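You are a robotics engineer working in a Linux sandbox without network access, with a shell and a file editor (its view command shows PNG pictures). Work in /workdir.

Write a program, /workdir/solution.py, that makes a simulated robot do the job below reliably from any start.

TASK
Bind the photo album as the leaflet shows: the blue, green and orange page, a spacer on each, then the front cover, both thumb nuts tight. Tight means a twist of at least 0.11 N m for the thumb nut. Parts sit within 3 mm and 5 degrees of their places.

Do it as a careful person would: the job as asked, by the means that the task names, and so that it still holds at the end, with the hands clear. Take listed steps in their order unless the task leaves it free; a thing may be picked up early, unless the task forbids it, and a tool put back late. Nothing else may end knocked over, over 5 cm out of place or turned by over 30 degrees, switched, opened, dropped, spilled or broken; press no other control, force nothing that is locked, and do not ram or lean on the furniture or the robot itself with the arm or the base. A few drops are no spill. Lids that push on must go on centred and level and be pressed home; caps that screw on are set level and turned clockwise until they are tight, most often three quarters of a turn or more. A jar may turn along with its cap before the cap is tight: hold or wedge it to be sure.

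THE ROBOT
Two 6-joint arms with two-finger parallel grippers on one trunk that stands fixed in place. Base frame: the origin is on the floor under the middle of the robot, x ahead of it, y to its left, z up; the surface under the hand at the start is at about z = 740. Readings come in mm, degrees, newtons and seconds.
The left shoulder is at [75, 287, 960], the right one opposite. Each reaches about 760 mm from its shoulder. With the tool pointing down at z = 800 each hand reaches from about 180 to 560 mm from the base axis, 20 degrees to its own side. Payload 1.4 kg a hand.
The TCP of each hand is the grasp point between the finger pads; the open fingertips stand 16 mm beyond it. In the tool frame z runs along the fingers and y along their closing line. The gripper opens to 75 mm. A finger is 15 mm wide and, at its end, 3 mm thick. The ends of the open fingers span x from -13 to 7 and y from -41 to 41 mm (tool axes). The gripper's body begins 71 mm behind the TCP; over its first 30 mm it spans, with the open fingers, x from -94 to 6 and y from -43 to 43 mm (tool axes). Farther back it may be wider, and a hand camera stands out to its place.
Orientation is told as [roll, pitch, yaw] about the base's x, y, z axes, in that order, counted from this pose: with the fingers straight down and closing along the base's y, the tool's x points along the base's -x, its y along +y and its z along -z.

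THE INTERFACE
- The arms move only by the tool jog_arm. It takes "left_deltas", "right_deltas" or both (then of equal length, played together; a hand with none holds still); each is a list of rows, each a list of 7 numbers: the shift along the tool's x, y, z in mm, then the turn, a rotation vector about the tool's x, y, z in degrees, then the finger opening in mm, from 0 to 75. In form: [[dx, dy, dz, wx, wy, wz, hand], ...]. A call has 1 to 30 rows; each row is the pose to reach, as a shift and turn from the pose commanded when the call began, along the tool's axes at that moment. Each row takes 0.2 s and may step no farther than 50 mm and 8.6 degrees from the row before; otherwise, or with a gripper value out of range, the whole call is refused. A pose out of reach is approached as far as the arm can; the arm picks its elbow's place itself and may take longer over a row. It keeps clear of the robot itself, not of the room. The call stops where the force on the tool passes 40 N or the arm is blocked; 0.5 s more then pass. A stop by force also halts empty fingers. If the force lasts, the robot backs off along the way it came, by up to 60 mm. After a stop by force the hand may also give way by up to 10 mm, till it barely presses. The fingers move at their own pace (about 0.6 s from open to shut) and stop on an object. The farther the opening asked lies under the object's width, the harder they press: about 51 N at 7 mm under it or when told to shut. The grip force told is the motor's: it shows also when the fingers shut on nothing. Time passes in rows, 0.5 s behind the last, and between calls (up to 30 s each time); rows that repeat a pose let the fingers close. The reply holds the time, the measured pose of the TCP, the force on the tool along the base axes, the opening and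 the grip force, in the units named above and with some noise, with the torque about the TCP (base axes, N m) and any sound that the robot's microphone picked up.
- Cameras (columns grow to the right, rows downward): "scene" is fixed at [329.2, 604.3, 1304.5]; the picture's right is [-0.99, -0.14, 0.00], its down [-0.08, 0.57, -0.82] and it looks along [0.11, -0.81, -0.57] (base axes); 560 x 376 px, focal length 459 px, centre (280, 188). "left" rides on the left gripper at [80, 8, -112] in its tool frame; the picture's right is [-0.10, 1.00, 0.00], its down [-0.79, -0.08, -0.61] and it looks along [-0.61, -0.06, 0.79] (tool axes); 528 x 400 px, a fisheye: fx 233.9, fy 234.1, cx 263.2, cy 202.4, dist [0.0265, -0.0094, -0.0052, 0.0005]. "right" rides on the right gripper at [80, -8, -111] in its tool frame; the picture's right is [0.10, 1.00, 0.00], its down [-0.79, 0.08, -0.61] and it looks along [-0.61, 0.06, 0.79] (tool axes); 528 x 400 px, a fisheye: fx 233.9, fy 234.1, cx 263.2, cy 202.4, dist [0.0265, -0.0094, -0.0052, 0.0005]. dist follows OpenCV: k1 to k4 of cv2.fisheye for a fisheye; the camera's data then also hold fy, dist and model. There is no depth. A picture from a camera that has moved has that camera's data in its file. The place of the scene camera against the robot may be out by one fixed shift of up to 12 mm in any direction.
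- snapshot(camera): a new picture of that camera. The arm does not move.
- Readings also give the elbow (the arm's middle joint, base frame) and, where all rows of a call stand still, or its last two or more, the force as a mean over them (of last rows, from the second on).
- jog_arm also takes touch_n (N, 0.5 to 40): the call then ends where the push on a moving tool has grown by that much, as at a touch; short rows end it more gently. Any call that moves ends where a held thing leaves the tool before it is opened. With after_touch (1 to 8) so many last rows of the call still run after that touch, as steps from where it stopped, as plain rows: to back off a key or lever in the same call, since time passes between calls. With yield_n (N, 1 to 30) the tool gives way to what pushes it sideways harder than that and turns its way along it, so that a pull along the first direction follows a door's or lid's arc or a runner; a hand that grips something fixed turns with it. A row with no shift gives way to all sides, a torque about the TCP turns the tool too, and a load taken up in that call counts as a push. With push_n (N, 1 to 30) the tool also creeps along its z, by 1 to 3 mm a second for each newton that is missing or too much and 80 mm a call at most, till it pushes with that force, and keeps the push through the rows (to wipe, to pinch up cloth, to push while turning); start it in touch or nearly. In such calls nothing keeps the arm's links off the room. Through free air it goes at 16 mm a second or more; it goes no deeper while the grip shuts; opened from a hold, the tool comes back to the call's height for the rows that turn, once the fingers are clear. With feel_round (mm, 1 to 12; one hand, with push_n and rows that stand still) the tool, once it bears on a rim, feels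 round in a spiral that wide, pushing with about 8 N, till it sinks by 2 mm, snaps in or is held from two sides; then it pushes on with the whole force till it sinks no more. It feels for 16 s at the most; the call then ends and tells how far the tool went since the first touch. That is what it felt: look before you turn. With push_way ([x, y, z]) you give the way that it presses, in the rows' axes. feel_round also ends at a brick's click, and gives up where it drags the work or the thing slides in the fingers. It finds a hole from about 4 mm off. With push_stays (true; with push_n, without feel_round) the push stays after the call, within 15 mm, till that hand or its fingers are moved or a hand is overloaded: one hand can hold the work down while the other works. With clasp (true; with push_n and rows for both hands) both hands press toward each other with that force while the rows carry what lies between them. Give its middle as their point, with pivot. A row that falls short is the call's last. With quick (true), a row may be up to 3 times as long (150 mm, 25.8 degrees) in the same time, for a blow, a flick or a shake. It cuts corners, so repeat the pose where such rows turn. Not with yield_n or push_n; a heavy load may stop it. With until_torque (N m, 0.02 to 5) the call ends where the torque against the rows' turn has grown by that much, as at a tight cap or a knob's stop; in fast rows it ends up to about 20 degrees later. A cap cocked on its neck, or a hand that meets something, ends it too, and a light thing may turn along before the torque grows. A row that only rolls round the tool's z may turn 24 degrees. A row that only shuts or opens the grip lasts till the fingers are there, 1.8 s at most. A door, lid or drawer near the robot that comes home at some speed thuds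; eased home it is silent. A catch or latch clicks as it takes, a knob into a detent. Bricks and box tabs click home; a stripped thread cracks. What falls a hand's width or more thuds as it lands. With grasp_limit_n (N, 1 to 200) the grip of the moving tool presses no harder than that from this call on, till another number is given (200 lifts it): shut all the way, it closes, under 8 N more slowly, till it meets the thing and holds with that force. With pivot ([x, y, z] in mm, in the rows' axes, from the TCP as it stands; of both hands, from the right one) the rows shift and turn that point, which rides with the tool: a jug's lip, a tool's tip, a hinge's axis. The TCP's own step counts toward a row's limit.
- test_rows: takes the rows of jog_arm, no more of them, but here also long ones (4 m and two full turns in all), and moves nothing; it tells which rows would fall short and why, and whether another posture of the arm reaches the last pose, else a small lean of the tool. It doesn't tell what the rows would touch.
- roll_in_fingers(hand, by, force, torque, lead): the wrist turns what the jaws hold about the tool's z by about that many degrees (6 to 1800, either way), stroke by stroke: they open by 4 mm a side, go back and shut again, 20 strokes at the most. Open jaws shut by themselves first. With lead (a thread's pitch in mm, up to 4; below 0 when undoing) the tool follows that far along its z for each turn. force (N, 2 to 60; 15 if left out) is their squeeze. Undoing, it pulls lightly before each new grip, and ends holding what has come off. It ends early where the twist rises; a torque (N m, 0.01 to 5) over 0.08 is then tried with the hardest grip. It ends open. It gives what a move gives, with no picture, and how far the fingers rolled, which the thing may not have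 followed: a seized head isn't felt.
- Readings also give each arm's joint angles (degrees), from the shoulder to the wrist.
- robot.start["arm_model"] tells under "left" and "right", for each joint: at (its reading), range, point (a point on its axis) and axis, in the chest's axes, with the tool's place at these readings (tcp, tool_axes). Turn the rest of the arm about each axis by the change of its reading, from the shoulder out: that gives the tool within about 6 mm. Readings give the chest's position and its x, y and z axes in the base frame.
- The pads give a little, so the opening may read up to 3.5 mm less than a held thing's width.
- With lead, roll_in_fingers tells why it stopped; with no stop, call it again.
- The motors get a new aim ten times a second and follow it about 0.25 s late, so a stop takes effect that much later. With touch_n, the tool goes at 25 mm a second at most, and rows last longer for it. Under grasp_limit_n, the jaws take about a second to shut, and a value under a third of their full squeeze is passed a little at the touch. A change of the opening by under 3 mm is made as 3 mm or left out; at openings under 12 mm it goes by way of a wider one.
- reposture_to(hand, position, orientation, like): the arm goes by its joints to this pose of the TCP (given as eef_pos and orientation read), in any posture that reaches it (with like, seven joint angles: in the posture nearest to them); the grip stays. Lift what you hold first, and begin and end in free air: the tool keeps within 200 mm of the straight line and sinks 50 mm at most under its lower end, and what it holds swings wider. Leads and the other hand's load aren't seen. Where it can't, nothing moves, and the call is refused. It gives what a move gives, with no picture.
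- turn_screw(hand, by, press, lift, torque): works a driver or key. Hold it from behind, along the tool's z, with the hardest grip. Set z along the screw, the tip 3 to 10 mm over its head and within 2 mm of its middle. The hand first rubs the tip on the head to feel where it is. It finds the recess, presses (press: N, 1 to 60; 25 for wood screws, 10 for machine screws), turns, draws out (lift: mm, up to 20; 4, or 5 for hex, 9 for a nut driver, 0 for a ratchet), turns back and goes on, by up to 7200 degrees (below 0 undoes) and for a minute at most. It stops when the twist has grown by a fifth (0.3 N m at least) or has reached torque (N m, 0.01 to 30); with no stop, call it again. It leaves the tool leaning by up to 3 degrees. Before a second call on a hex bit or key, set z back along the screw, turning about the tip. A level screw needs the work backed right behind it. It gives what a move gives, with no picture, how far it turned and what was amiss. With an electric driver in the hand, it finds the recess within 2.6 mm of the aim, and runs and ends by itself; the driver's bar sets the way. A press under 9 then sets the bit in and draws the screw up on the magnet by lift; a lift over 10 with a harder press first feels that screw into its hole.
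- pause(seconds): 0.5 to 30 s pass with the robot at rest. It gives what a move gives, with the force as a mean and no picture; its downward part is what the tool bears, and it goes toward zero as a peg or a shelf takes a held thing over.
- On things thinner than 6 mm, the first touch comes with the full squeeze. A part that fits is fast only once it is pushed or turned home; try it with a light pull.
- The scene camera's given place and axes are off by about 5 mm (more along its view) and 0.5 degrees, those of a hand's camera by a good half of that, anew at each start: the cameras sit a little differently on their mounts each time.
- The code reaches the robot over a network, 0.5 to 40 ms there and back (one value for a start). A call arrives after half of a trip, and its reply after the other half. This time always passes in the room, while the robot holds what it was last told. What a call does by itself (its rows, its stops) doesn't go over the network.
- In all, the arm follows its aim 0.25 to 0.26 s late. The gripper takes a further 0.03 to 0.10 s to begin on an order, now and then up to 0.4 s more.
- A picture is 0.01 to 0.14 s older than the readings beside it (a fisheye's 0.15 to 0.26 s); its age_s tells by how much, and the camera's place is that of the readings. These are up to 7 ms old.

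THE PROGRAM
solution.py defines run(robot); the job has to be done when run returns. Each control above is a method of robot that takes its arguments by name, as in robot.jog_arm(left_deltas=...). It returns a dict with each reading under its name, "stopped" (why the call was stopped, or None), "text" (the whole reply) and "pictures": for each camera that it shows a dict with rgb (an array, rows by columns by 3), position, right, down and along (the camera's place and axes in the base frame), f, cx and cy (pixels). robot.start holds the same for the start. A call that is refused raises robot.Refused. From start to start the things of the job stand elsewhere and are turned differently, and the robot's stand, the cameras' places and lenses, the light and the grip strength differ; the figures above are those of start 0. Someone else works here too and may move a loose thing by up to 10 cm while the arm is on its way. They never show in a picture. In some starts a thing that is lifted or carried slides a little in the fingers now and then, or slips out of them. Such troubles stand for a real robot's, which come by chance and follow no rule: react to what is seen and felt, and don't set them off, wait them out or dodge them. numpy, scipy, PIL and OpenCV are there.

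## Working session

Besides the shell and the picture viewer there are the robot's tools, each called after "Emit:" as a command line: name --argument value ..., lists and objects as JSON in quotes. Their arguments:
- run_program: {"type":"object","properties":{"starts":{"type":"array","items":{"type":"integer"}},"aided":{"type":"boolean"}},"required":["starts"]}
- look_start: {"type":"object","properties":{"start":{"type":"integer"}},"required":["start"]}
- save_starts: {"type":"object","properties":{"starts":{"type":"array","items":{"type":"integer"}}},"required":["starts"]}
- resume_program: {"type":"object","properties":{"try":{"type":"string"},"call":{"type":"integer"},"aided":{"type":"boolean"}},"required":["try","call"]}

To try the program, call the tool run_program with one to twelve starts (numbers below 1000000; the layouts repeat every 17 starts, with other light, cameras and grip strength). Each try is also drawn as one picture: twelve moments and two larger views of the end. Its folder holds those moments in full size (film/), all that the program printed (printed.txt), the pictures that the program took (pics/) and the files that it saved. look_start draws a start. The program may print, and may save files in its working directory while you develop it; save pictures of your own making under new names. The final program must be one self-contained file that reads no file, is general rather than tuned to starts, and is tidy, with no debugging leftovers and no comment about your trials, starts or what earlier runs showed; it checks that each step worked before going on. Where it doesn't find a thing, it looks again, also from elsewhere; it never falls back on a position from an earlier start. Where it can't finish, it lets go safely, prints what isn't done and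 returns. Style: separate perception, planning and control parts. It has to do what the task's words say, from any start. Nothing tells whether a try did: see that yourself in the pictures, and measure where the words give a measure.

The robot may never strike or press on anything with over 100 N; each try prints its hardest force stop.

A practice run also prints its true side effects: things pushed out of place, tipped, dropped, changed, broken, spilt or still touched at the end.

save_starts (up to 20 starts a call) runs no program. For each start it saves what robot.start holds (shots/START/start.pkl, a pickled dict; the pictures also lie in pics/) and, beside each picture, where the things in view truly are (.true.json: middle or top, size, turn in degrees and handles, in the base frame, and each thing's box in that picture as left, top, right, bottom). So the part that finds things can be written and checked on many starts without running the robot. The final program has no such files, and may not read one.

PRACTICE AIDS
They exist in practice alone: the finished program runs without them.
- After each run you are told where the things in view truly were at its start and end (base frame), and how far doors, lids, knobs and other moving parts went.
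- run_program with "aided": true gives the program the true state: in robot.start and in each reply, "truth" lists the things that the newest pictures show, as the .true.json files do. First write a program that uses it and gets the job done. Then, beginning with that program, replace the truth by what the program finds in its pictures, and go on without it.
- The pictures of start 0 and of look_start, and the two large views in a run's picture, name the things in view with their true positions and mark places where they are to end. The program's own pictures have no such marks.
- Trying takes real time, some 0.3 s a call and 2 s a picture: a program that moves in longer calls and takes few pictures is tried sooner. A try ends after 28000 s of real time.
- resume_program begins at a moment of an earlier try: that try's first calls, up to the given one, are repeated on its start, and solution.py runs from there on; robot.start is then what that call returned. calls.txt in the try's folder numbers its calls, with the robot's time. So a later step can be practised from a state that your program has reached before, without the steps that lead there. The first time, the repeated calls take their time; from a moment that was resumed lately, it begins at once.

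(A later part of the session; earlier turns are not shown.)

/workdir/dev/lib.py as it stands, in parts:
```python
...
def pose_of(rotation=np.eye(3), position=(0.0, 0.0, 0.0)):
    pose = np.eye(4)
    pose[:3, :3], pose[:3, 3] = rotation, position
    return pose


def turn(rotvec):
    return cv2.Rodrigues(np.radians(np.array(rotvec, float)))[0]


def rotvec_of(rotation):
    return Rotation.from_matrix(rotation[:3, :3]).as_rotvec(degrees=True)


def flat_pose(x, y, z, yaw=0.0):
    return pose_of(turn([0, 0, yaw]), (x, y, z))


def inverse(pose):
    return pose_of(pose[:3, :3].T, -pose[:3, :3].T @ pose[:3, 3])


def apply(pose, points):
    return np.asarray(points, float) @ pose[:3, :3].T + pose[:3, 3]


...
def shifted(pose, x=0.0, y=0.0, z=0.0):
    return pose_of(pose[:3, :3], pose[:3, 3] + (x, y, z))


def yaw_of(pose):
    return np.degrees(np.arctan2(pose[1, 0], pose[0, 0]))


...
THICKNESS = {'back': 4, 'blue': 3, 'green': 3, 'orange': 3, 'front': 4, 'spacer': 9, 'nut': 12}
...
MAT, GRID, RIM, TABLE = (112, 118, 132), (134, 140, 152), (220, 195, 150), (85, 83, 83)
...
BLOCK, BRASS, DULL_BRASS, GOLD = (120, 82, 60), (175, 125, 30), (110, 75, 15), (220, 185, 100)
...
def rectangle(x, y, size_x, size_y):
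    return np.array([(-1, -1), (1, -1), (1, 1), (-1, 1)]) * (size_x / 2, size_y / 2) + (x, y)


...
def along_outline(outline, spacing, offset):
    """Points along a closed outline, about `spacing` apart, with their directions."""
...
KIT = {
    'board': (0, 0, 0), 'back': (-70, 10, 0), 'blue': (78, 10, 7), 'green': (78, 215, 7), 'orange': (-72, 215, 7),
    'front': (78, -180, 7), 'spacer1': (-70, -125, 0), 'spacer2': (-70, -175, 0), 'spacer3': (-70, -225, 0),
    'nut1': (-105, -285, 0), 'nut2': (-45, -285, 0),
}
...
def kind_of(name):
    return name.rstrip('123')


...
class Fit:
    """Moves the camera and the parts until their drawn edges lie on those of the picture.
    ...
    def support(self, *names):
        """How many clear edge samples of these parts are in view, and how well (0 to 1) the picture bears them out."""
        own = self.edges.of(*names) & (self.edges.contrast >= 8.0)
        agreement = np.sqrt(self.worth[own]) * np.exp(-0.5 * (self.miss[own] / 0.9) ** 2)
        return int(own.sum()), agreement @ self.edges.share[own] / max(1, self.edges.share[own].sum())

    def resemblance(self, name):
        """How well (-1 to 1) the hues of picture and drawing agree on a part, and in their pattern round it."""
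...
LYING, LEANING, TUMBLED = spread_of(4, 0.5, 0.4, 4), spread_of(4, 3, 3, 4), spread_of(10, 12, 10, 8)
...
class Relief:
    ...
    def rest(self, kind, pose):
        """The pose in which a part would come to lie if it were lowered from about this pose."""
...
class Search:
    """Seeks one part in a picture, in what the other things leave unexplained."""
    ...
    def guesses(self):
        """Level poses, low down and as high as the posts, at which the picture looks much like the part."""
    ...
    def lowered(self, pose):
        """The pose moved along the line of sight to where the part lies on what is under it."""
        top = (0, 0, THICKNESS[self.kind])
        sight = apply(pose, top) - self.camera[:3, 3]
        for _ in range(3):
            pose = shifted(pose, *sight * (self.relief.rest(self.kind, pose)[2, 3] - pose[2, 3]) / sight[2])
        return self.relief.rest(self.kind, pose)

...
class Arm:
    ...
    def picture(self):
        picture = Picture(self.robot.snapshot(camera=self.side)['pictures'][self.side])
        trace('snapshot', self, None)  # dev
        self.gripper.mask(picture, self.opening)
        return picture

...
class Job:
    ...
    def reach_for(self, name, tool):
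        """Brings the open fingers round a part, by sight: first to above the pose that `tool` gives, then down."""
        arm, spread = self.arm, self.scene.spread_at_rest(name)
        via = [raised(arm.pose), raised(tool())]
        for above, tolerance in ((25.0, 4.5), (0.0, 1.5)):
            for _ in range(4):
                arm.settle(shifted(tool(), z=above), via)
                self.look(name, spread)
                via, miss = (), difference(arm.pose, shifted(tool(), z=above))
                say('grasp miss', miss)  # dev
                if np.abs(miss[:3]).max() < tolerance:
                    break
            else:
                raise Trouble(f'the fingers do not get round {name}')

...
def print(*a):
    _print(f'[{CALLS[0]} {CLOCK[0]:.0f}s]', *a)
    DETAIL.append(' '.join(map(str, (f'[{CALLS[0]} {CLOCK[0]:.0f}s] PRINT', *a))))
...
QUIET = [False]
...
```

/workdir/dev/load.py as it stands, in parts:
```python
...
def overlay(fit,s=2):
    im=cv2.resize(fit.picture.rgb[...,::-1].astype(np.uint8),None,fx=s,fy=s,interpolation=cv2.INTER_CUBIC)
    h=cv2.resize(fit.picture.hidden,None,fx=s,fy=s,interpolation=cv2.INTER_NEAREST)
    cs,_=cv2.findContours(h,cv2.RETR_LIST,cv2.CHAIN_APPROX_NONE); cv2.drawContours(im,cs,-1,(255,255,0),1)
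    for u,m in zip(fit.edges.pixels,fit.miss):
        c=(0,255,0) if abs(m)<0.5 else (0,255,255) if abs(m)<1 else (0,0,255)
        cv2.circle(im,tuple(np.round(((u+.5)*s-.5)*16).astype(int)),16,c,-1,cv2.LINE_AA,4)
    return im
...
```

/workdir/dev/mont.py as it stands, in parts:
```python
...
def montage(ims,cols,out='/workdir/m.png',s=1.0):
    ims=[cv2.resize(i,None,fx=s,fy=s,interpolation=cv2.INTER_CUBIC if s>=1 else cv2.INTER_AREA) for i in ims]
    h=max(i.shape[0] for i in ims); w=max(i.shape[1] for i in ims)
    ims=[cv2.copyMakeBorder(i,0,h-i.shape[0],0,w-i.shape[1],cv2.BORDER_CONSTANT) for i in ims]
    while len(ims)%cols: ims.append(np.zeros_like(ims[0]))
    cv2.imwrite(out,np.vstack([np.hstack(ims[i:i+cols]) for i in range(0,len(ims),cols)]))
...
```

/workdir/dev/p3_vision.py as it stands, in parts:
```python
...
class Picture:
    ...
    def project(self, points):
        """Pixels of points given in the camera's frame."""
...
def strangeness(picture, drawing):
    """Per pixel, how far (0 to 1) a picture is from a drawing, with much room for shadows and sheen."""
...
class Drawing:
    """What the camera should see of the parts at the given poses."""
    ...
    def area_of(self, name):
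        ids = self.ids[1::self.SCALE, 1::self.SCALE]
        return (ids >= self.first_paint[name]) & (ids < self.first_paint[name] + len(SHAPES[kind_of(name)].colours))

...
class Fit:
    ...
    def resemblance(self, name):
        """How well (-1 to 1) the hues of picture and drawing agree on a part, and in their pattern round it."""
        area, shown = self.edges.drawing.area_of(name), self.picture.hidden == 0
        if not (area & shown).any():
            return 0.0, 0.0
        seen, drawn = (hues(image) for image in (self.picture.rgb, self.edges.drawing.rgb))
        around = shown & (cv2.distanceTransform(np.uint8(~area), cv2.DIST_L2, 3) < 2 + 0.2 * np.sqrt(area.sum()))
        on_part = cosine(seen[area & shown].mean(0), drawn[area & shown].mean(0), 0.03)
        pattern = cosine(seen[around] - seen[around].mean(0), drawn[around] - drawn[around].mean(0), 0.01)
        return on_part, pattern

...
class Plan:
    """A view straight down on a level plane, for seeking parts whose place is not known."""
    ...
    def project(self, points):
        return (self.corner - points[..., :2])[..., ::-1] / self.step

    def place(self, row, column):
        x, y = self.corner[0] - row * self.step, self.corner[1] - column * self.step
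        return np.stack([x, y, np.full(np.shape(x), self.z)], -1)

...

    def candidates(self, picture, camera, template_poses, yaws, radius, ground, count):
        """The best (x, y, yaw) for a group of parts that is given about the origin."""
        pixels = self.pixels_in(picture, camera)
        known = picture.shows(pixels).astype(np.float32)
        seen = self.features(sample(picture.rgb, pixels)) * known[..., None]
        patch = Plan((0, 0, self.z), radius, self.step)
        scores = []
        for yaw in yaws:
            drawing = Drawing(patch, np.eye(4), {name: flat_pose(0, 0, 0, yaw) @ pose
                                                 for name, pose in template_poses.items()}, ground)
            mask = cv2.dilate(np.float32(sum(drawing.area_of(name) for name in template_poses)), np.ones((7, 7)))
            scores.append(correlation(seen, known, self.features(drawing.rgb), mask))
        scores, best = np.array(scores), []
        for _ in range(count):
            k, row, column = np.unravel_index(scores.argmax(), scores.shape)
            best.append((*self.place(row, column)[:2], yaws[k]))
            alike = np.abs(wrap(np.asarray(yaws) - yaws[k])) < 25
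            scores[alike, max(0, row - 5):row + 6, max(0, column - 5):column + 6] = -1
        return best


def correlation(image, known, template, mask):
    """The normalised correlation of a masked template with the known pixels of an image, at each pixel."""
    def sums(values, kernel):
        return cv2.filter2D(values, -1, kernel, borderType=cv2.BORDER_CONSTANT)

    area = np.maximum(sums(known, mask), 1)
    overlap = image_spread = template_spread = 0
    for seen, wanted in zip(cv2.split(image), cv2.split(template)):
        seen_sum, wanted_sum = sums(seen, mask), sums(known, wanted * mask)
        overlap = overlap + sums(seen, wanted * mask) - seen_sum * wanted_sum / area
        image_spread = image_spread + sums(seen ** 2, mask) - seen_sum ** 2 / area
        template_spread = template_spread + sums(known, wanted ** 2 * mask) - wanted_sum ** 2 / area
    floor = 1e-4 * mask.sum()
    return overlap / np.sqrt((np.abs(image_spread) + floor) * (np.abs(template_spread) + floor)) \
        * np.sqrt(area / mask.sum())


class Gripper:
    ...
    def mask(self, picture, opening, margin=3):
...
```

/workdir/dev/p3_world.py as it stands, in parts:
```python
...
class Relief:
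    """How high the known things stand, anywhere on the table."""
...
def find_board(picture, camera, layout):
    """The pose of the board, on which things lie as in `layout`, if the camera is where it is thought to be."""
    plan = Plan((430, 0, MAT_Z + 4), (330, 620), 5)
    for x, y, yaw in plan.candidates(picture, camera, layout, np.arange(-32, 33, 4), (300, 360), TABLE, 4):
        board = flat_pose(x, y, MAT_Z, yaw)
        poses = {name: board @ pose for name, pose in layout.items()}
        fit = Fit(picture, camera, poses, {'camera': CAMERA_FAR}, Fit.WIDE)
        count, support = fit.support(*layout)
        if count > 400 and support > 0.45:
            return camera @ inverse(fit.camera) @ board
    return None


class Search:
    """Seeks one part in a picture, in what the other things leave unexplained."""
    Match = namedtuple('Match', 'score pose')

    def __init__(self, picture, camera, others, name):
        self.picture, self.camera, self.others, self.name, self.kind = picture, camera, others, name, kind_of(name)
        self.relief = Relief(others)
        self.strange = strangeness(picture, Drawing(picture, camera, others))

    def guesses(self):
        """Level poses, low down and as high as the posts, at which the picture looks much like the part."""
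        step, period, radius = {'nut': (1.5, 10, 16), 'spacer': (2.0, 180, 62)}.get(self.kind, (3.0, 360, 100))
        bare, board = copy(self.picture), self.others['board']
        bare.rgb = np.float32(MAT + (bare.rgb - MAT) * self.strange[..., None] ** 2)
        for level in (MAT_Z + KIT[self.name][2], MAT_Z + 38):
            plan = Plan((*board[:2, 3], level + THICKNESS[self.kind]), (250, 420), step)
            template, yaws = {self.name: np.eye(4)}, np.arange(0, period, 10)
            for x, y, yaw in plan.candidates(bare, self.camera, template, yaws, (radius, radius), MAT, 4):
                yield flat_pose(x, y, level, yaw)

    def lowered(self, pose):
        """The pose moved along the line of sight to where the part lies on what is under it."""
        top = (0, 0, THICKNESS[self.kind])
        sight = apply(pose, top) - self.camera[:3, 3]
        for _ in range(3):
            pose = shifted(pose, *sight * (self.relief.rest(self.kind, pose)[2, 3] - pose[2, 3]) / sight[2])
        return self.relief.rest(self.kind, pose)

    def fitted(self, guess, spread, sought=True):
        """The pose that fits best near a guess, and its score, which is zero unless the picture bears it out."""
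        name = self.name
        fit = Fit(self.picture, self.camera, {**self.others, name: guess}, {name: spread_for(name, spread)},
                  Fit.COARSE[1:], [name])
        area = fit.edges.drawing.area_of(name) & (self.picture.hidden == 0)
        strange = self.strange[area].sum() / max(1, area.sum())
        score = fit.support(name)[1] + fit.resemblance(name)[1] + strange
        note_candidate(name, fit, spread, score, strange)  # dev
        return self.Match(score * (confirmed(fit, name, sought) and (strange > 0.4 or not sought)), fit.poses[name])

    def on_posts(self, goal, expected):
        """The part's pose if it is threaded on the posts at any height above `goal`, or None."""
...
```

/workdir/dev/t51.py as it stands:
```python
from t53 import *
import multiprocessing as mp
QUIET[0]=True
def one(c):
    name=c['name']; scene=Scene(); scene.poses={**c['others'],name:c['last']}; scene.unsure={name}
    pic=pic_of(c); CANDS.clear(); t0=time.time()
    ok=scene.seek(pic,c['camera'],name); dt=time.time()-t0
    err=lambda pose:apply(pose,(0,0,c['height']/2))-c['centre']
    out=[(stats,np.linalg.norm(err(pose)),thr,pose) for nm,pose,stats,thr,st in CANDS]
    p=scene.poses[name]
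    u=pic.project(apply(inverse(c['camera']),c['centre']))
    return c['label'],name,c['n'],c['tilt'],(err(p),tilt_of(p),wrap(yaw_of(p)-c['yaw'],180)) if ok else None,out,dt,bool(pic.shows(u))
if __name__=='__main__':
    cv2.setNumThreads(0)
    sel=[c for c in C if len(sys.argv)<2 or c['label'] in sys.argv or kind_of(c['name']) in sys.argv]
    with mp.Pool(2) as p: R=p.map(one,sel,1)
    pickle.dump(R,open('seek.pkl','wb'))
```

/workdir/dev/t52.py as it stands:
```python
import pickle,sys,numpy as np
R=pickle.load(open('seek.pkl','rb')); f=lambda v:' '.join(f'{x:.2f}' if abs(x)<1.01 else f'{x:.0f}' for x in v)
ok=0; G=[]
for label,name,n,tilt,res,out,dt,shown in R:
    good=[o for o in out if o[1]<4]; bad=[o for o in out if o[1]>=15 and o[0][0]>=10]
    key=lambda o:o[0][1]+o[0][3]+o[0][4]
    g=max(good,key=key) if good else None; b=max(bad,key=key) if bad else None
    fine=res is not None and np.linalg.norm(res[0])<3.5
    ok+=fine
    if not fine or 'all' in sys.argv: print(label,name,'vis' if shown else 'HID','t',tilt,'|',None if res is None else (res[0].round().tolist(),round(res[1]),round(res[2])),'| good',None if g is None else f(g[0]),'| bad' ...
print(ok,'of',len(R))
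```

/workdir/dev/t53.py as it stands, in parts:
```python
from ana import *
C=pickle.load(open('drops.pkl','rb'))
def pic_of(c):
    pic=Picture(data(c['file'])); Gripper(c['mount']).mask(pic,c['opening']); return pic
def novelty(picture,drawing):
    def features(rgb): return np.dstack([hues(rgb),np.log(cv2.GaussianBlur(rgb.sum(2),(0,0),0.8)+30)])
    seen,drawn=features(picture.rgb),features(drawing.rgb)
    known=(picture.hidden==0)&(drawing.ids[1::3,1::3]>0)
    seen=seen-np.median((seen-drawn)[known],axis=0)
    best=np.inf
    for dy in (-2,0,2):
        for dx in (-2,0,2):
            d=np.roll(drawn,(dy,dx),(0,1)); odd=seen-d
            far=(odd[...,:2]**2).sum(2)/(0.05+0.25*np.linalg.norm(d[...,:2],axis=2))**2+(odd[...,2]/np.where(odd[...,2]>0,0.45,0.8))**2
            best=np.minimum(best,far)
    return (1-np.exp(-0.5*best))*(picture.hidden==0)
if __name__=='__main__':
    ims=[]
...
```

View /workdir/m.png

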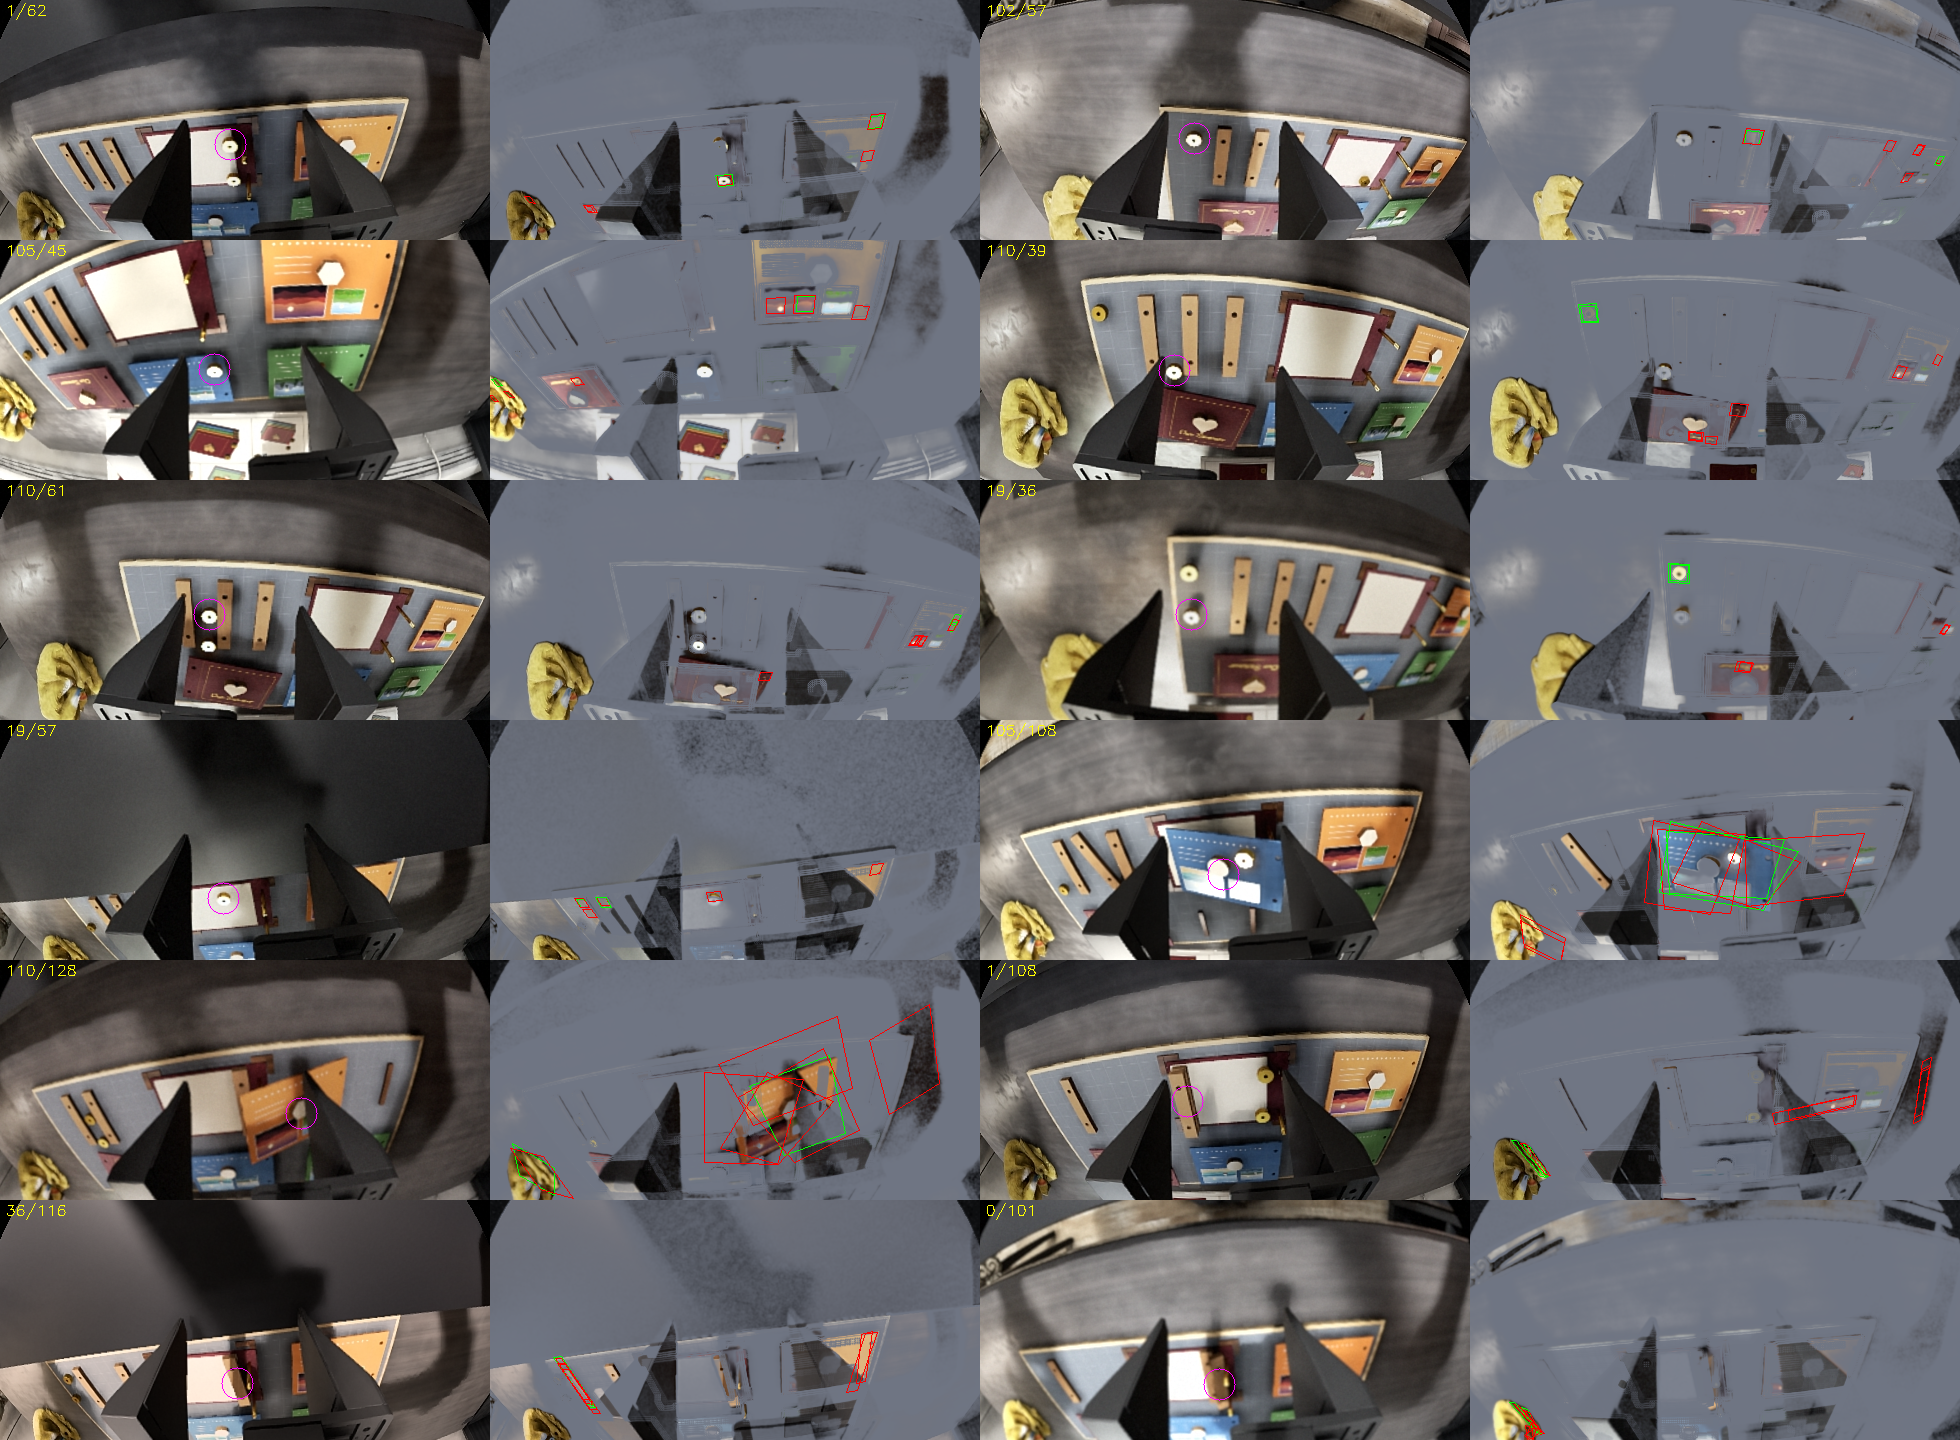

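```bash
cd /workdir/dev; export OMP_NUM_THREADS=1 OPENBLAS_NUM_THREADS=1
cat > t55.py <<'E'
from t53 import *
QUIET[0]=True
ims=[]
for lab in sys.argv[1:]:
    c=next(c for c in C if c['label']==lab); pic=pic_of(c); S=Search(pic,c['camera'],c['others'],c['name']); name=c['name']
    print(lab,'truth',c['centre'],c['yaw'],c['tilt'])
    r=S.relief.rest(S.kind,flat_pose(*c['centre'],c['yaw'])); print(' rest at truth',r[:3,3],rotvec_of(r))
    for g in S.guesses():
        if np.linalg.norm(g[:2,3]-c['centre'][:2])>60: continue
        l=S.lowered(g); print('  guess',g[:3,3],round(yaw_of(g)),'->',l[:3,3],rotvec_of(l))
    best=None
    for a in (-24,24):
      for lv in (Fit.COARSE,Fit.COARSE[1:]):
        g=pose_of(turn([a,0,0]),c['centre']-(0,0,6))
        f=Fit(pic,c['camera'],{**c['others'],name:g},{name:TUMBLED},lv,[name]); p=f.poses[name]
        print('   from',a,len(lv),p[:3,3],rotvec_of(p),f.support(name),f.resemblance(name))
        if best is None or f.support(name)[1]>best.support(name)[1]: best=f
    ims.append(overlay(best,2)[100:600,200:900])
montage(ims,2,s=1)
E
python t55.py 105/108 105/111 110/128 110/131
```

```text
[0 0s] 105/108 truth [427.64  89.43 785.  ] 0.08090980560893588 22
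[0 0s]  rest at truth [427.64  89.43 787.6 ] [18.28 13.09  0.08]
[0 0s]   guess [441.91  99.6  756.  ] -10 -> [410.89 100.61 794.47] [19.91 17.43 -9.82]
[0 0s]   guess [447.91  48.6  756.  ] 70 -> [428.57  54.02 778.76] [ 18.94 -21.77  68.62]
[0 0s]   guess [453.91  66.6  756.  ] 80 -> [431.35  70.82 782.2 ] [22.57 -9.58 78.89]
[0 0s]   guess [450.91 117.6  756.  ] -30 -> [414.58 115.59 798.24] [ 20.85  24.   -29.24]
[0 0s]   guess [423.91 102.6  787.  ] -20 -> [419.2  102.69 792.47] [ 18.61  18.64 -19.65]
[0 0s]    from -24 5 [424.67  89.41 778.26] [-22.14  -0.75   0.06] (211, np.float64(0.16770860210267413)) (np.float32(0.764008), np.float32(0.41463915))
[0 0s]    from -24 4 [425.1   89.34 778.35] [-22.1   -1.43   0.06] (208, np.float64(0.18947076402231738)) (np.float32(0.7625449), np.float32(0.41123557))
[0 0s]    from 24 5 [427.52  91.48 778.79] [21.82 -0.27  0.2 ] (208, np.float64(0.7158599024536224)) (np.float32(0.9064325), np.float32(0.8450757))
[0 0s]    from 24 4 [427.51  91.49 778.81] [21.83 -0.3   0.22] (209, np.float64(0.7220357514410509)) (np.float32(0.90640503), np.float32(0.84447706))
[0 0s] 105/111 truth [427.64  89.43 785.  ] 0.08090980560893588 22
[0 0s]  rest at truth [427.64  89.43 787.6 ] [18.28 13.09  0.08]
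[0 0s]   guess [453.91  51.6  756.  ] 70 -> [427.3   56.57 778.96] [ 19.12 -21.36  68.64]
[0 0s]   guess [450.91  99.6  756.  ] -20 -> [407.22 100.29 794.77] [ 19.3   20.24 -19.6 ]
[0 0s]   guess [456.91 117.6  756.  ] -20 -> [405.25 115.12 800.1 ] [  0.68   0.13 -20.  ]
[0 0s]   guess [417.91  93.6  787.  ] -20 -> [412.75  93.82 791.46] [ 18.17  18.21 -19.66]
[0 0s]    from -24 5 [426.59  89.07 775.87] [-26.36  -1.44  -0.17] (175, np.float64(0.15359085837252925)) (np.float32(0.5088326), np.float32(0.30500916))
[0 0s]    from -24 4 [426.45  89.35 775.66] [-26.27  -1.41   0.57] (175, np.float64(0.14788074628922113)) (np.float32(0.48879018), np.float32(0.2939556))
[0 0s]    from 24 5 [426.99  91.66 779.65] [22.01 -0.47  0.38] (140, np.float64(0.6690738962671501)) (np.float32(0.8961852), np.float32(0.8337452))
[0 0s]    from 24 4 [427.01  91.65 779.56] [21.94 -0.4   0.37] (146, np.float64(0.6417632989961034)) (np.float32(0.89615303), np.float32(0.8329357))
[0 0s] 110/128 truth [366.01 187.02 787.  ] 1.1064875633501214 25
[0 0s]  rest at truth [366.01 187.02 780.69] [-23.88  -0.26   1.09]
[0 0s]   guess [391.41 212.64 756.  ] 110 -> [390.47 212.27 757.08] [ -0.11  -3.11 109.98]
[0 0s]   guess [331.41 191.64 756.  ] -160 -> [317.09 185.84 779.89] [   5.79  -32.46 -156.99]
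[0 0s]   guess [412.41 170.64 756.  ] 60 -> [379.86 165.07 790.01] [-23.32  11.37  59.03]
[0 0s]   guess [370.41 206.64 787.  ] 120 -> [396.95 217.27 757.37] [ -0.26  -3.48 119.97]
[0 0s]   guess [379.41 131.64 787.  ] -100 -> [371.21 131.62 795.73] [ 22.88  31.67 -96.64]
[0 0s]    from -24 5 [366.75 185.4  779.76] [-24.54  -0.3    1.78] (146, np.float64(0.6463445210429848)) (np.float32(0.9783065), np.float32(0.9228102))
[0 0s]    from -24 4 [366.76 185.4  779.78] [-24.56  -0.32   1.78] (150, np.float64(0.6399439133951905)) (np.float32(0.97831494), np.float32(0.9229138))
[0 0s]    from 24 5 [367.43 178.47 782.75] [20.6   1.09  2.3 ] (181, np.float64(0.21148014371193563)) (np.float32(0.97397643), np.float32(0.4985763))
[0 0s]    from 24 4 [364.68 185.05 782.77] [20.12  2.34  1.61] (172, np.float64(0.18321522623301098)) (np.float32(0.97334105), np.float32(0.4594166))
[0 0s] 110/131 truth [366.01 187.02 787.  ] 1.1064875633501214 25
[0 0s]  rest at truth [366.01 187.02 780.69] [-23.88  -0.26   1.09]
[0 0s]   guess [397.41 212.64 756.  ] 100 -> [396.14 212.27 757.09] [ 0.01 -3.03 99.98]
[0 0s]   guess [328.41 200.64 756.  ] -150 -> [310.27 194.63 776.55] [  17.1   -27.45 -147.16]
[0 0s]   guess [325.41 158.64 756.  ] -90 -> [302.17 155.45 782.7 ] [ 24.17 -24.17 -87.62]
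[0 0s]    from -24 5 [365.83 184.4  780.83] [-25.39  -0.01   1.17] (69, np.float64(0.556348086561526)) (np.float32(0.9769546), np.float32(0.84264654))
[0 0s]    from -24 4 [365.95 184.75 780.67] [-24.98  -0.04   1.5 ] (73, np.float64(0.551523082505648)) (np.float32(0.9770047), np.float32(0.8399445))
[0 0s]    from 24 5 [366.51 180.04 782.41] [19.19  1.43  2.66] (140, np.float64(0.19902854083093563)) (np.float32(0.97631323), np.float32(0.56027615))
[0 0s]    from 24 4 [367.05 178.77 782.67] [21.15  1.36  3.02] (140, np.float64(0.2231145484520783)) (np.float32(0.9760451), np.float32(0.53996193))
```

View /workdir/m.png

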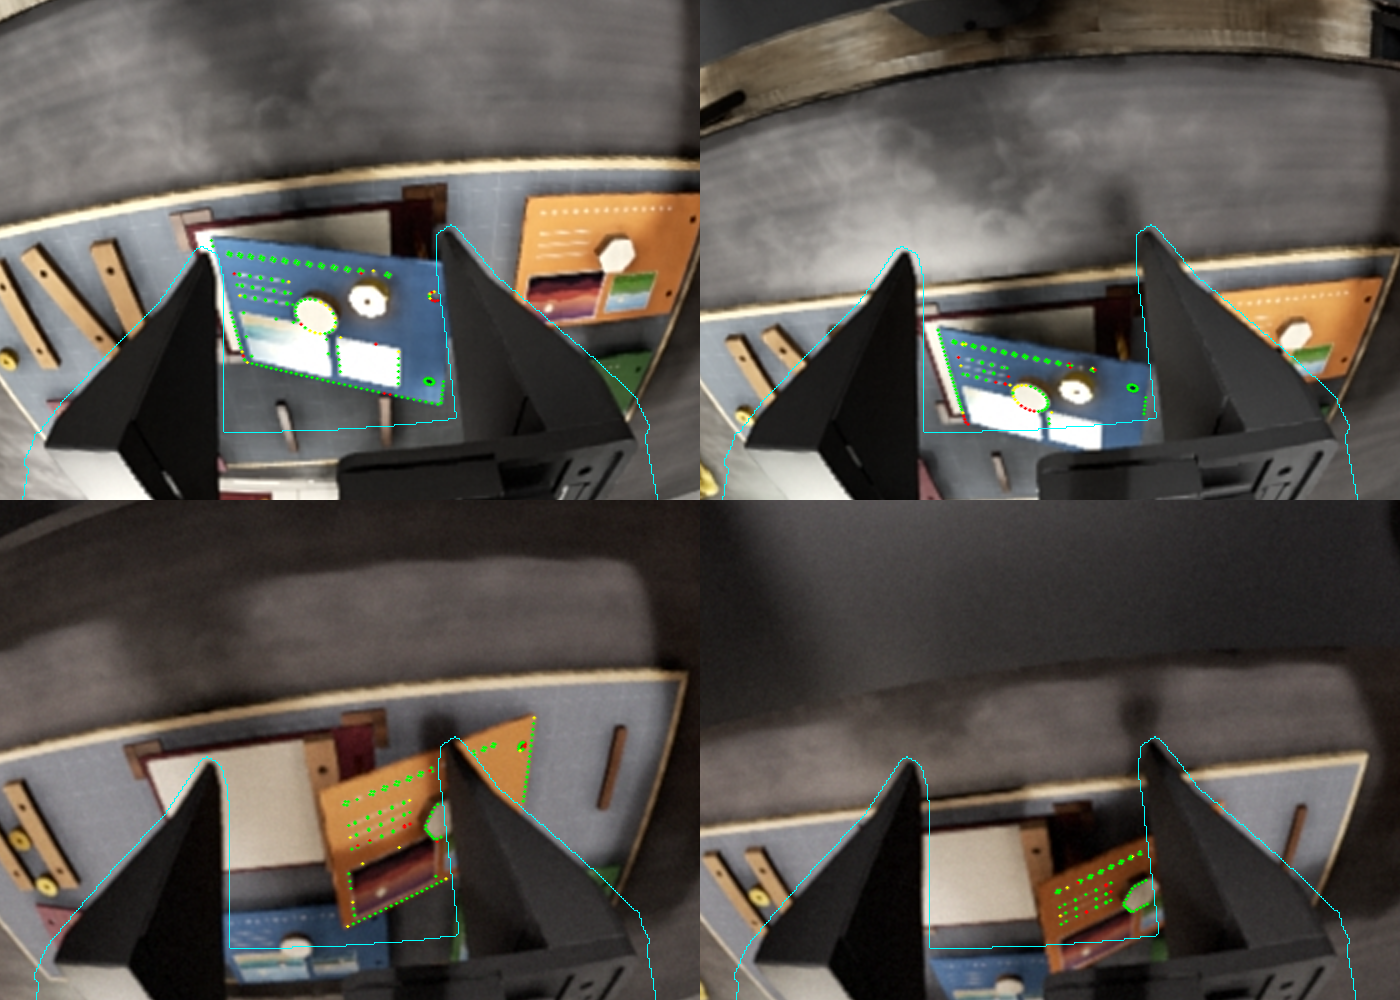

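```bash
cd /workdir/dev; export OMP_NUM_THREADS=1 OPENBLAS_NUM_THREADS=1; python - <<'E'
s=open('p3_world.py').read()
old=s[s.index("        self.relief = Relief(others)\n"):s.index("    def lowered(self")]
new='''        self.relief = Relief(others)
        drawing, zone = Drawing(picture, camera, others), np.zeros_like(picture.hidden)
        border = np.insert(along_outline(rectangle(*self.ZONE), 20, 0)[0], 2, 0, 1)
        cv2.fillPoly(zone, [np.int32(picture.project(apply(inverse(camera) @ others['board'], border)))], 1)
        self.strange = strangeness(picture, drawing) * zone
        for twin in others:
            if kind_of(twin) == self.kind:
                self.strange[drawing.area_of(twin)] = 0

    def planes(self):
        """(frame, half size) of the planes that the part may lie in: level, or aslant over the album."""
        middle, size = self.others['board'] @ flat_pose(*self.ZONE[:2], 0), np.divide(self.ZONE[2:], 2)
        yield shifted(middle, z=KIT[self.name][2]), size
        yield shifted(middle, z=38), size
        if self.kind != 'nut':
            for slant, pivot in (((22, 0, 0), (0, 64, 52)), ((-22, 0, 0), (0, 64, 52)),
                                 ((0, 20, 0), (0, 0, 45)), ((0, -20, 0), (0, 0, 45))):
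                yield self.others.get('back', middle) @ pose_of(turn(slant), pivot), (190, 190)

    def guesses(self):
        """Poses at which what is strange in the picture looks much like the part."""
        step, period, radius = {'nut': (1.5, 10, 16), 'spacer': (2.0, 180, 62)}.get(self.kind, (3.0, 360, 100))
        bare, rgb = copy(self.picture), self.picture.rgb
        if self.kind == 'nut':
            rgb = np.where(rgb.max(2, keepdims=True) > self.GLARE, BRASS, rgb)
        bare.rgb = np.float32(MAT + (rgb - MAT) * self.strange[..., None] ** 2)
        found = []
        for frame, size in self.planes():
            candidates = Plan((0, 0, THICKNESS[self.kind]), size, step).candidates(
                bare, inverse(frame) @ self.camera, {self.name: np.eye(4)}, np.arange(0, period, 10), (radius, radius), MAT)
            found += [(score, frame @ flat_pose(x, y, 0, yaw)) for score, x, y, yaw in candidates]
        return [pose for _, pose in sorted(found, key=lambda guess: -guess[0])[:10]]

'''
s=s.replace(old,new)
s=s.replace("""    Match = namedtuple('Match', 'score pose')
""","""    Match = namedtuple('Match', 'score pose')
    ZONE = (-30, 0, 430, 770)  # middle and size, in the board's frame
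    GLARE = 225
""")
s=s.replace("for x, y, yaw in plan.candidates(picture, camera, layout, np.arange(-32, 33, 4), (300, 360), TABLE, 4):","for _, x, y, yaw in plan.candidates(picture, camera, layout, np.arange(-32, 33, 4), (300, 360), TABLE):")
open('p3_world.py','w').write(s)
s=open('p3_vision.py').read()
s=s.replace('''radius, ground, count):
        """The best (x, y, yaw) for''','''radius, ground):
        """The few best (score, x, y, yaw) for''').replace("        for _ in range(count):\n            k, row","        for _ in range(4):\n            k, row").replace("best.append((*self.place(row, column)[:2], yaws[k]))","best.append((scores.max(), *self.place(row, column)[:2], yaws[k]))")
s=s.replace("    floor = 1e-4 * mask.sum()\n    return overlap / np.sqrt((np.abs(image_spread) + floor) * (np.abs(template_spread) + floor)) \\\n        * np.sqrt(area / mask.sum())",
"    template_spread = np.abs(template_spread) + 1e-4 * mask.sum()\n    return overlap * np.sqrt(area / mask.sum() / template_spread / (np.abs(image_spread) + 0.2 * template_spread))")
s=s.replace('''        area, shown = self.edges.drawing.area_of(name), self.picture.hidden == 0
''','''        area, shown = self.edges.drawing.area_of(name), self.picture.hidden == 0
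        if kind_of(name) == 'nut':
            shown &= ~(area & (self.picture.rgb.min(2) > 180))
''')
open('p3_vision.py','w').write(s)
E
python - <<'E'
import pickle,numpy as np
C=pickle.load(open('drops.pkl','rb'))
print([(c['label'],c['camera'][:3,3].round().tolist()) for c in C if c['camera'][0,3]<215])
E
time python t51.py; python t52.py
```

```text
[('1/39', [215.0, 115.0, 1002.0]), ('1/42', [146.0, 114.0, 1000.0]), ('1/62', [149.0, 114.0, 1001.0]), ('1/65', [78.0, 112.0, 1001.0]), ('1/68', [169.0, 193.0, 1000.0]), ('1/85', [184.0, 24.0, 999.0]), ('1/88', [113.0, 26.0, 1002.0]), ('1/91', [200.0, 106.0, 1002.0]), ('1/108', [185.0, 45.0, 1001.0]), ('1/111', [114.0, 45.0, 1002.0]), ('1/114', [204.0, 123.0, 1001.0]), ('1/130', [189.0, -135.0, 998.0]), ('1/133', [117.0, -134.0, 998.0]), ('1/136', [209.0, -56.0, 998.0]), ('1/152', [180.0, 215.0, 1002.0]), ('1/158', [197.0, 293.0, 1002.0]), ('0/37', [205.0, -121.0, 1000.0]), ('0/53', [212.0, -60.0, 999.0]), ('0/57', [132.0, -27.0, 997.0]), ('0/80', [162.0, 14.0, 997.0]), ('0/101', [165.0, 10.0, 996.0]), ('0/123', [171.0, -259.0, 1001.0]), ('102/40', [210.0, 8.0, 1001.0]), ('102/57', [204.0, -327.0, 1002.0]), ('102/90', [167.0, -192.0, 1005.0]), ('102/116', [173.0, -27.0, 998.0]), ('105/85', [168.0, -111.0, 1003.0]), ('105/111', [173.0, 104.0, 1001.0]), ('109/42', [200.0, -39.0, 997.0]), ('109/84', [159.0, 77.0, 1004.0]), ('109/103', [158.0, 180.0, 1004.0]), ('109/120', [214.0, -121.0, 996.0]), ('109/123', [144.0, -119.0, 998.0]), ('110/43', [183.0, -55.0, 1001.0]), ('110/61', [195.0, -101.0, 1001.0]), ('110/65', [136.0, -67.0, 1000.0]), ('110/83', [181.0, 153.0, 999.0]), ('110/86', [112.0, 154.0, 1001.0]), ('110/89', [199.0, 231.0, 1003.0]), ('110/128', [182.0, 131.0, 1000.0]), ('110/131', [114.0, 130.0, 1002.0]), ('110/134',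 [203.0, 209.0, 1000.0]), ('19/36', [176.0, -293.0, 997.0]), ('19/40', [194.0, -215.0, 996.0]), ('19/54', [98.0, 34.0, 1002.0]), ('19/57', [31.0, 35.0, 1002.0]), ('19/60', [116.0, 115.0, 1005.0]), ('19/76', [137.0, -118.0, 997.0]), ('19/79', [68.0, -116.0, 998.0]), ('19/83', [167.0, -6.0, 1000.0]), ('19/100', [134.0, 52.0, 1002.0]), ('19/103', [67.0, 52.0, 1003.0]), ('19/106', [150.0, 132.0, 1002.0]), ('19/135', [183.0, 169.0, 1001.0]), ('2/34', [178.0, -298.0, 1000.0]), ('2/38', [196.0, -219.0, 1000.0]), ('2/51', [115.0, -243.0, 1001.0]), ('2/55', [134.0, -165.0, 999.0]), ('2/58', [141.0, -175.0, 1000.0]), ('2/103', [128.0, 81.0, 1000.0]), ('2/106', [57.0, 80.0, 1002.0]), ('2/109', [145.0, 162.0, 1001.0]), ('36/34', [181.0, -298.0, 1002.0]), ('36/38', [199.0, -218.0, 1001.0]), ('36/57', [140.0, -194.0, 1003.0]), ('36/60', [147.0, -177.0, 1002.0]), ('36/72', [152.0, -226.0, 1003.0]), ('36/87', [132.0, 63.0, 1001.0]), ('36/90', [64.0, 63.0, 998.0]), ('36/93', [151.0, 144.0, 1000.0]), ('36/113', [130.0, 57.0, 1002.0]), ('36/116', [59.0, 59.0, 1001.0]), ('36/119', [149.0, 138.0, 1002.0])]
1/39 nut2 vis t 0 | None | good None | bad ('19 0.36 0.90 0.45 0.93', 234) 4s
1/42 nut2 vis t 0 | None | good None | bad ('35 0.38 0.97 0.87 0.44', 239) 4s
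1/45 nut2 HID t 0 | None | good None | bad ('52 0.27 0.83 0.51 0.83', 172) 4s
1/62 nut1 vis t 0 | None | good None | bad ('36 0.34 0.97 0.87 0.47', 220) 4s
1/65 nut1 vis t 0 | None | good None | bad ('44 0.32 0.97 0.86 0.46', 199) 4s
1/68 nut1 HID t 0 | None | good None | bad ('30 0.30 0.97 0.86 0.56', 214) 4s
1/88 spacer1 vis t 0 | None | good 65 0.49 0.94 0.76 0.76 | bad ('106 0.38 0.92 0.67 0.72', 19) 9s
1/91 spacer1 vis t 0 | ([-4.0, 5.0, 4.0], 25, 1) | good 57 0.31 0.93 0.77 0.64 | bad ('43 0.43 0.94 0.69 0.76', 15) 9s
1/108 spacer2 vis t 0 | None | good None | bad ('31 0.41 0.79 0.72 0.56', 191) 9s
1/111 spacer2 vis t 0 | None | good None | bad ('74 0.49 0.96 0.75 0.32', 323) 10s
1/114 spacer2 vis t 0 | ([99.0, -115.0, 8.0], 0, 89) | good None | bad ('63 0.45 0.86 0.70 0.84', 167) 10s
0/53 nut1 vis t 90 | ([-2.0, -4.0, -3.0], 0, -67) | good None | bad ('24 0.54 0.65 0.74 0.45', 258) 5s
0/57 nut1 vis t 90 | None | good None | bad ('42 0.60 0.91 0.89 0.28', 148) 5s
0/60 nut1 vis t 90 | None | good 51 0.31 0.94 0.81 0.50 | bad ('49 0.30 0.93 0.76 0.39', 46) 5s
0/83 spacer1 vis t 180 | ([-3.0, -1.0, -2.0], 6, -4) | good 33 0.83 0.94 0.85 0.67 | bad ('43 0.55 0.93 0.77 0.72', 49) 10s
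0/101 spacer2 vis t 26 | None | good None | bad ('20 0.38 0.90 0.83 0.22', 38) 10s
0/104 spacer2 HID t 26 | None | good None | bad ('67 0.42 0.85 0.74 0.81', 264) 10s
102/36 nut2 vis t 0 | None | good None | bad ('49 0.36 0.77 0.48 0.88', 196) 5s
102/40 nut2 vis t 0 | None | good None | bad ('27 0.45 0.70 0.78 0.68', 272) 5s
102/43 nut2 vis t 0 | None | good None | bad ('27 0.35 0.88 0.48 0.95', 216) 5s
102/57 nut1 vis t 0 | None | good None | bad ('18 0.35 0.82 0.70 0.61', 101) 5s
102/61 nut1 vis t 0 | None | good None | bad ('47 0.42 0.90 0.85 0.45', 139) 5s
105/88 spacer2 HID t 0 | ([5.0, 44.0, 1.0], 0, -17) | good None | bad ('100 0.76 0.94 0.93 0.98', 45) 10s
109/62 nut1 vis t 180 | ([-4.0, 1.0, 0.0], 0, 27) | good 35 0.67 0.97 0.91 0.97 | bad ('31 0.55 0.96 0.89 0.89', 50) 6s
109/65 nut1 vis t 180 | ([-5.0, 1.0, 0.0], 0, 27) | good None | bad ('48 0.51 0.93 0.91 0.88', 58) 5s
109/68 nut1 vis t 180 | ([-3.0, 2.0, 0.0], 0, 27) | good None | bad ('51 0.50 0.95 0.85 0.82', 53) 5s
109/106 spacer2 vis t 0 | ([11.0, 1.0, 1.0], 0, 1) | good 38 0.85 0.94 0.71 0.92 | bad ('48 0.68 0.94 0.81 0.94', 16) 11s
110/39 nut2 vis t 0 | None | good None | bad ('50 0.39 0.72 0.38 0.67', 105) 5s
110/43 nut2 vis t 0 | None | good 50 0.42 0.93 0.48 0.64 | bad ('50 0.44 0.79 0.55 0.91', 126) 5s
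110/61 nut1 vis t 0 | None | good None | bad ('48 0.34 0.75 0.60 0.86', 157) 5s
110/65 nut1 vis t 0 | None | good 49 0.36 0.94 0.43 0.75 | bad ('33 0.23 0.74 0.63 0.80', 149) 5s
110/89 spacer1 HID t 0 | ([2.0, -2.0, -4.0], 0, 0) | good 31 0.73 0.95 0.87 0.70 | bad ('38 0.57 0.95 0.88 0.74', 52) 11s
110/131 orange vis t 25 | None | good None | bad ('62 0.18 0.97 0.67 0.89', 19) 12s
19/36 nut2 vis t 0 | None | good 51 0.45 0.93 0.47 0.58 | bad ('50 0.42 0.93 0.58 0.63', 101) 5s
19/47 nut2 vis t 0 | None | good None | bad ('14 0.38 0.98 0.44 0.96', 19) 5s
19/54 nut1 vis t 0 | None | good 50 0.56 0.96 0.86 0.36 | bad ('43 0.26 0.97 0.92 0.37', 232) 4s
19/106 spacer2 HID t 0 | None | good None | bad ('106 0.46 0.88 0.75 0.72', 263) 11s
2/45 nut2 vis t 0 | None | good None | bad ('25 0.36 0.93 0.48 0.85', 61) 5s
2/51 nut1 HID t 180 | None | good 9 0.59 0.96 0.79 0.90 | bad ('11 0.70 0.95 0.64 0.91', 182) 5s
36/87 spacer2 vis t 0 | ([6.0, -183.0, -1.0], 1, 0) | good None | bad ('95 0.53 0.93 0.86 0.81', 183) 11s
36/90 spacer2 vis t 0 | ([-97.0, 135.0, 100.0], 22, 1) | good None | bad ('33 0.58 0.95 0.75 0.63', 194) 11s
36/93 spacer2 HID t 0 | ([6.0, -182.0, -1.0], 2, 0) | good None | bad ('106 0.53 0.92 0.84 0.79', 182) 10s
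36/113 spacer3 vis t 1 | ([5.0, -181.0, -5.0], 1, -4) | good None | bad ('83 0.55 0.93 0.86 0.81', 181) 10s
36/116 spacer3 vis t 1 | ([-101.0, 137.0, 96.0], 22, -4) | good None | bad ('66 0.46 0.95 0.79 0.74', 212) 10s
36/119 spacer3 HID t 1 | ([5.0, -179.0, -5.0], 2, -4) | good None | bad ('106 0.52 0.92 0.84 0.79', 180) 10s
80 of 125
real	8m50.943s
user	16m56.240s
sys	0m2.418s
```

```bash
cd /workdir/dev; export OMP_NUM_THREADS=1 OPENBLAS_NUM_THREADS=1; python - <<'E'
from t53 import *
ims=[]
for lab in '102/57 102/61 110/39 110/43 110/61 110/65 19/36 19/47 2/45 105/45 109/39 109/62 109/65 0/34 0/53 0/57'.split():
    c=next(c for c in C if c['label']==lab); pic=pic_of(c)
    u=pic.project(apply(inverse(c['camera']),c['centre'])).round().astype(int)
    im=cv2.resize(pic.rgb[u[1]-22:u[1]+22,u[0]-22:u[0]+22,::-1].astype(np.uint8),None,fx=5,fy=5,interpolation=cv2.INTER_CUBIC)
    top=pic.project(apply(inverse(c['camera']),c['centre']+np.array([(0,6,6),(0,-6,6),(6,0,6)]))).round().astype(int)
    print(lab,pic.rgb[top[:,1],top[:,0]].astype(int).tolist())
    cv2.putText(im,lab,(5,15),0,0.5,(0,255,255),1); ims.append(im)
montage(ims,8,s=1)
E
```

```text
[0 0s] 102/57 [[251, 247, 240], [251, 248, 242], [250, 247, 241]]
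[0 0s] 102/61 [[255, 254, 247], [255, 255, 241], [255, 255, 253]]
[0 0s] 110/39 [[254, 255, 252], [255, 255, 254], [255, 255, 250]]
[0 0s] 110/43 [[240, 235, 229], [239, 235, 231], [235, 231, 227]]
[0 0s] 110/61 [[251, 254, 250], [250, 255, 252], [251, 255, 255]]
[0 0s] 110/65 [[255, 255, 248], [255, 255, 252], [254, 250, 247]]
[0 0s] 19/36 [[248, 247, 243], [245, 244, 242], [242, 242, 237]]
[0 0s] 19/47 [[239, 239, 238], [240, 240, 239], [236, 232, 223]]
[0 0s] 2/45 [[215, 210, 171], [217, 213, 176], [218, 213, 182]]
[0 0s] 105/45 [[255, 255, 255], [255, 255, 255], [255, 255, 255]]
[0 0s] 109/39 [[244, 229, 131], [246, 232, 138], [244, 231, 139]]
[0 0s] 109/62 [[182, 158, 68], [190, 171, 87], [138, 124, 78]]
[0 0s] 109/65 [[246, 229, 132], [204, 191, 117], [117, 127, 122]]
[0 0s] 0/34 [[255, 239, 144], [255, 246, 155], [243, 240, 183]]
[0 0s] 0/53 [[224, 210, 169], [237, 219, 150], [225, 210, 157]]
[0 0s] 0/57 [[254, 247, 222], [246, 235, 190], [252, 246, 220]]
```

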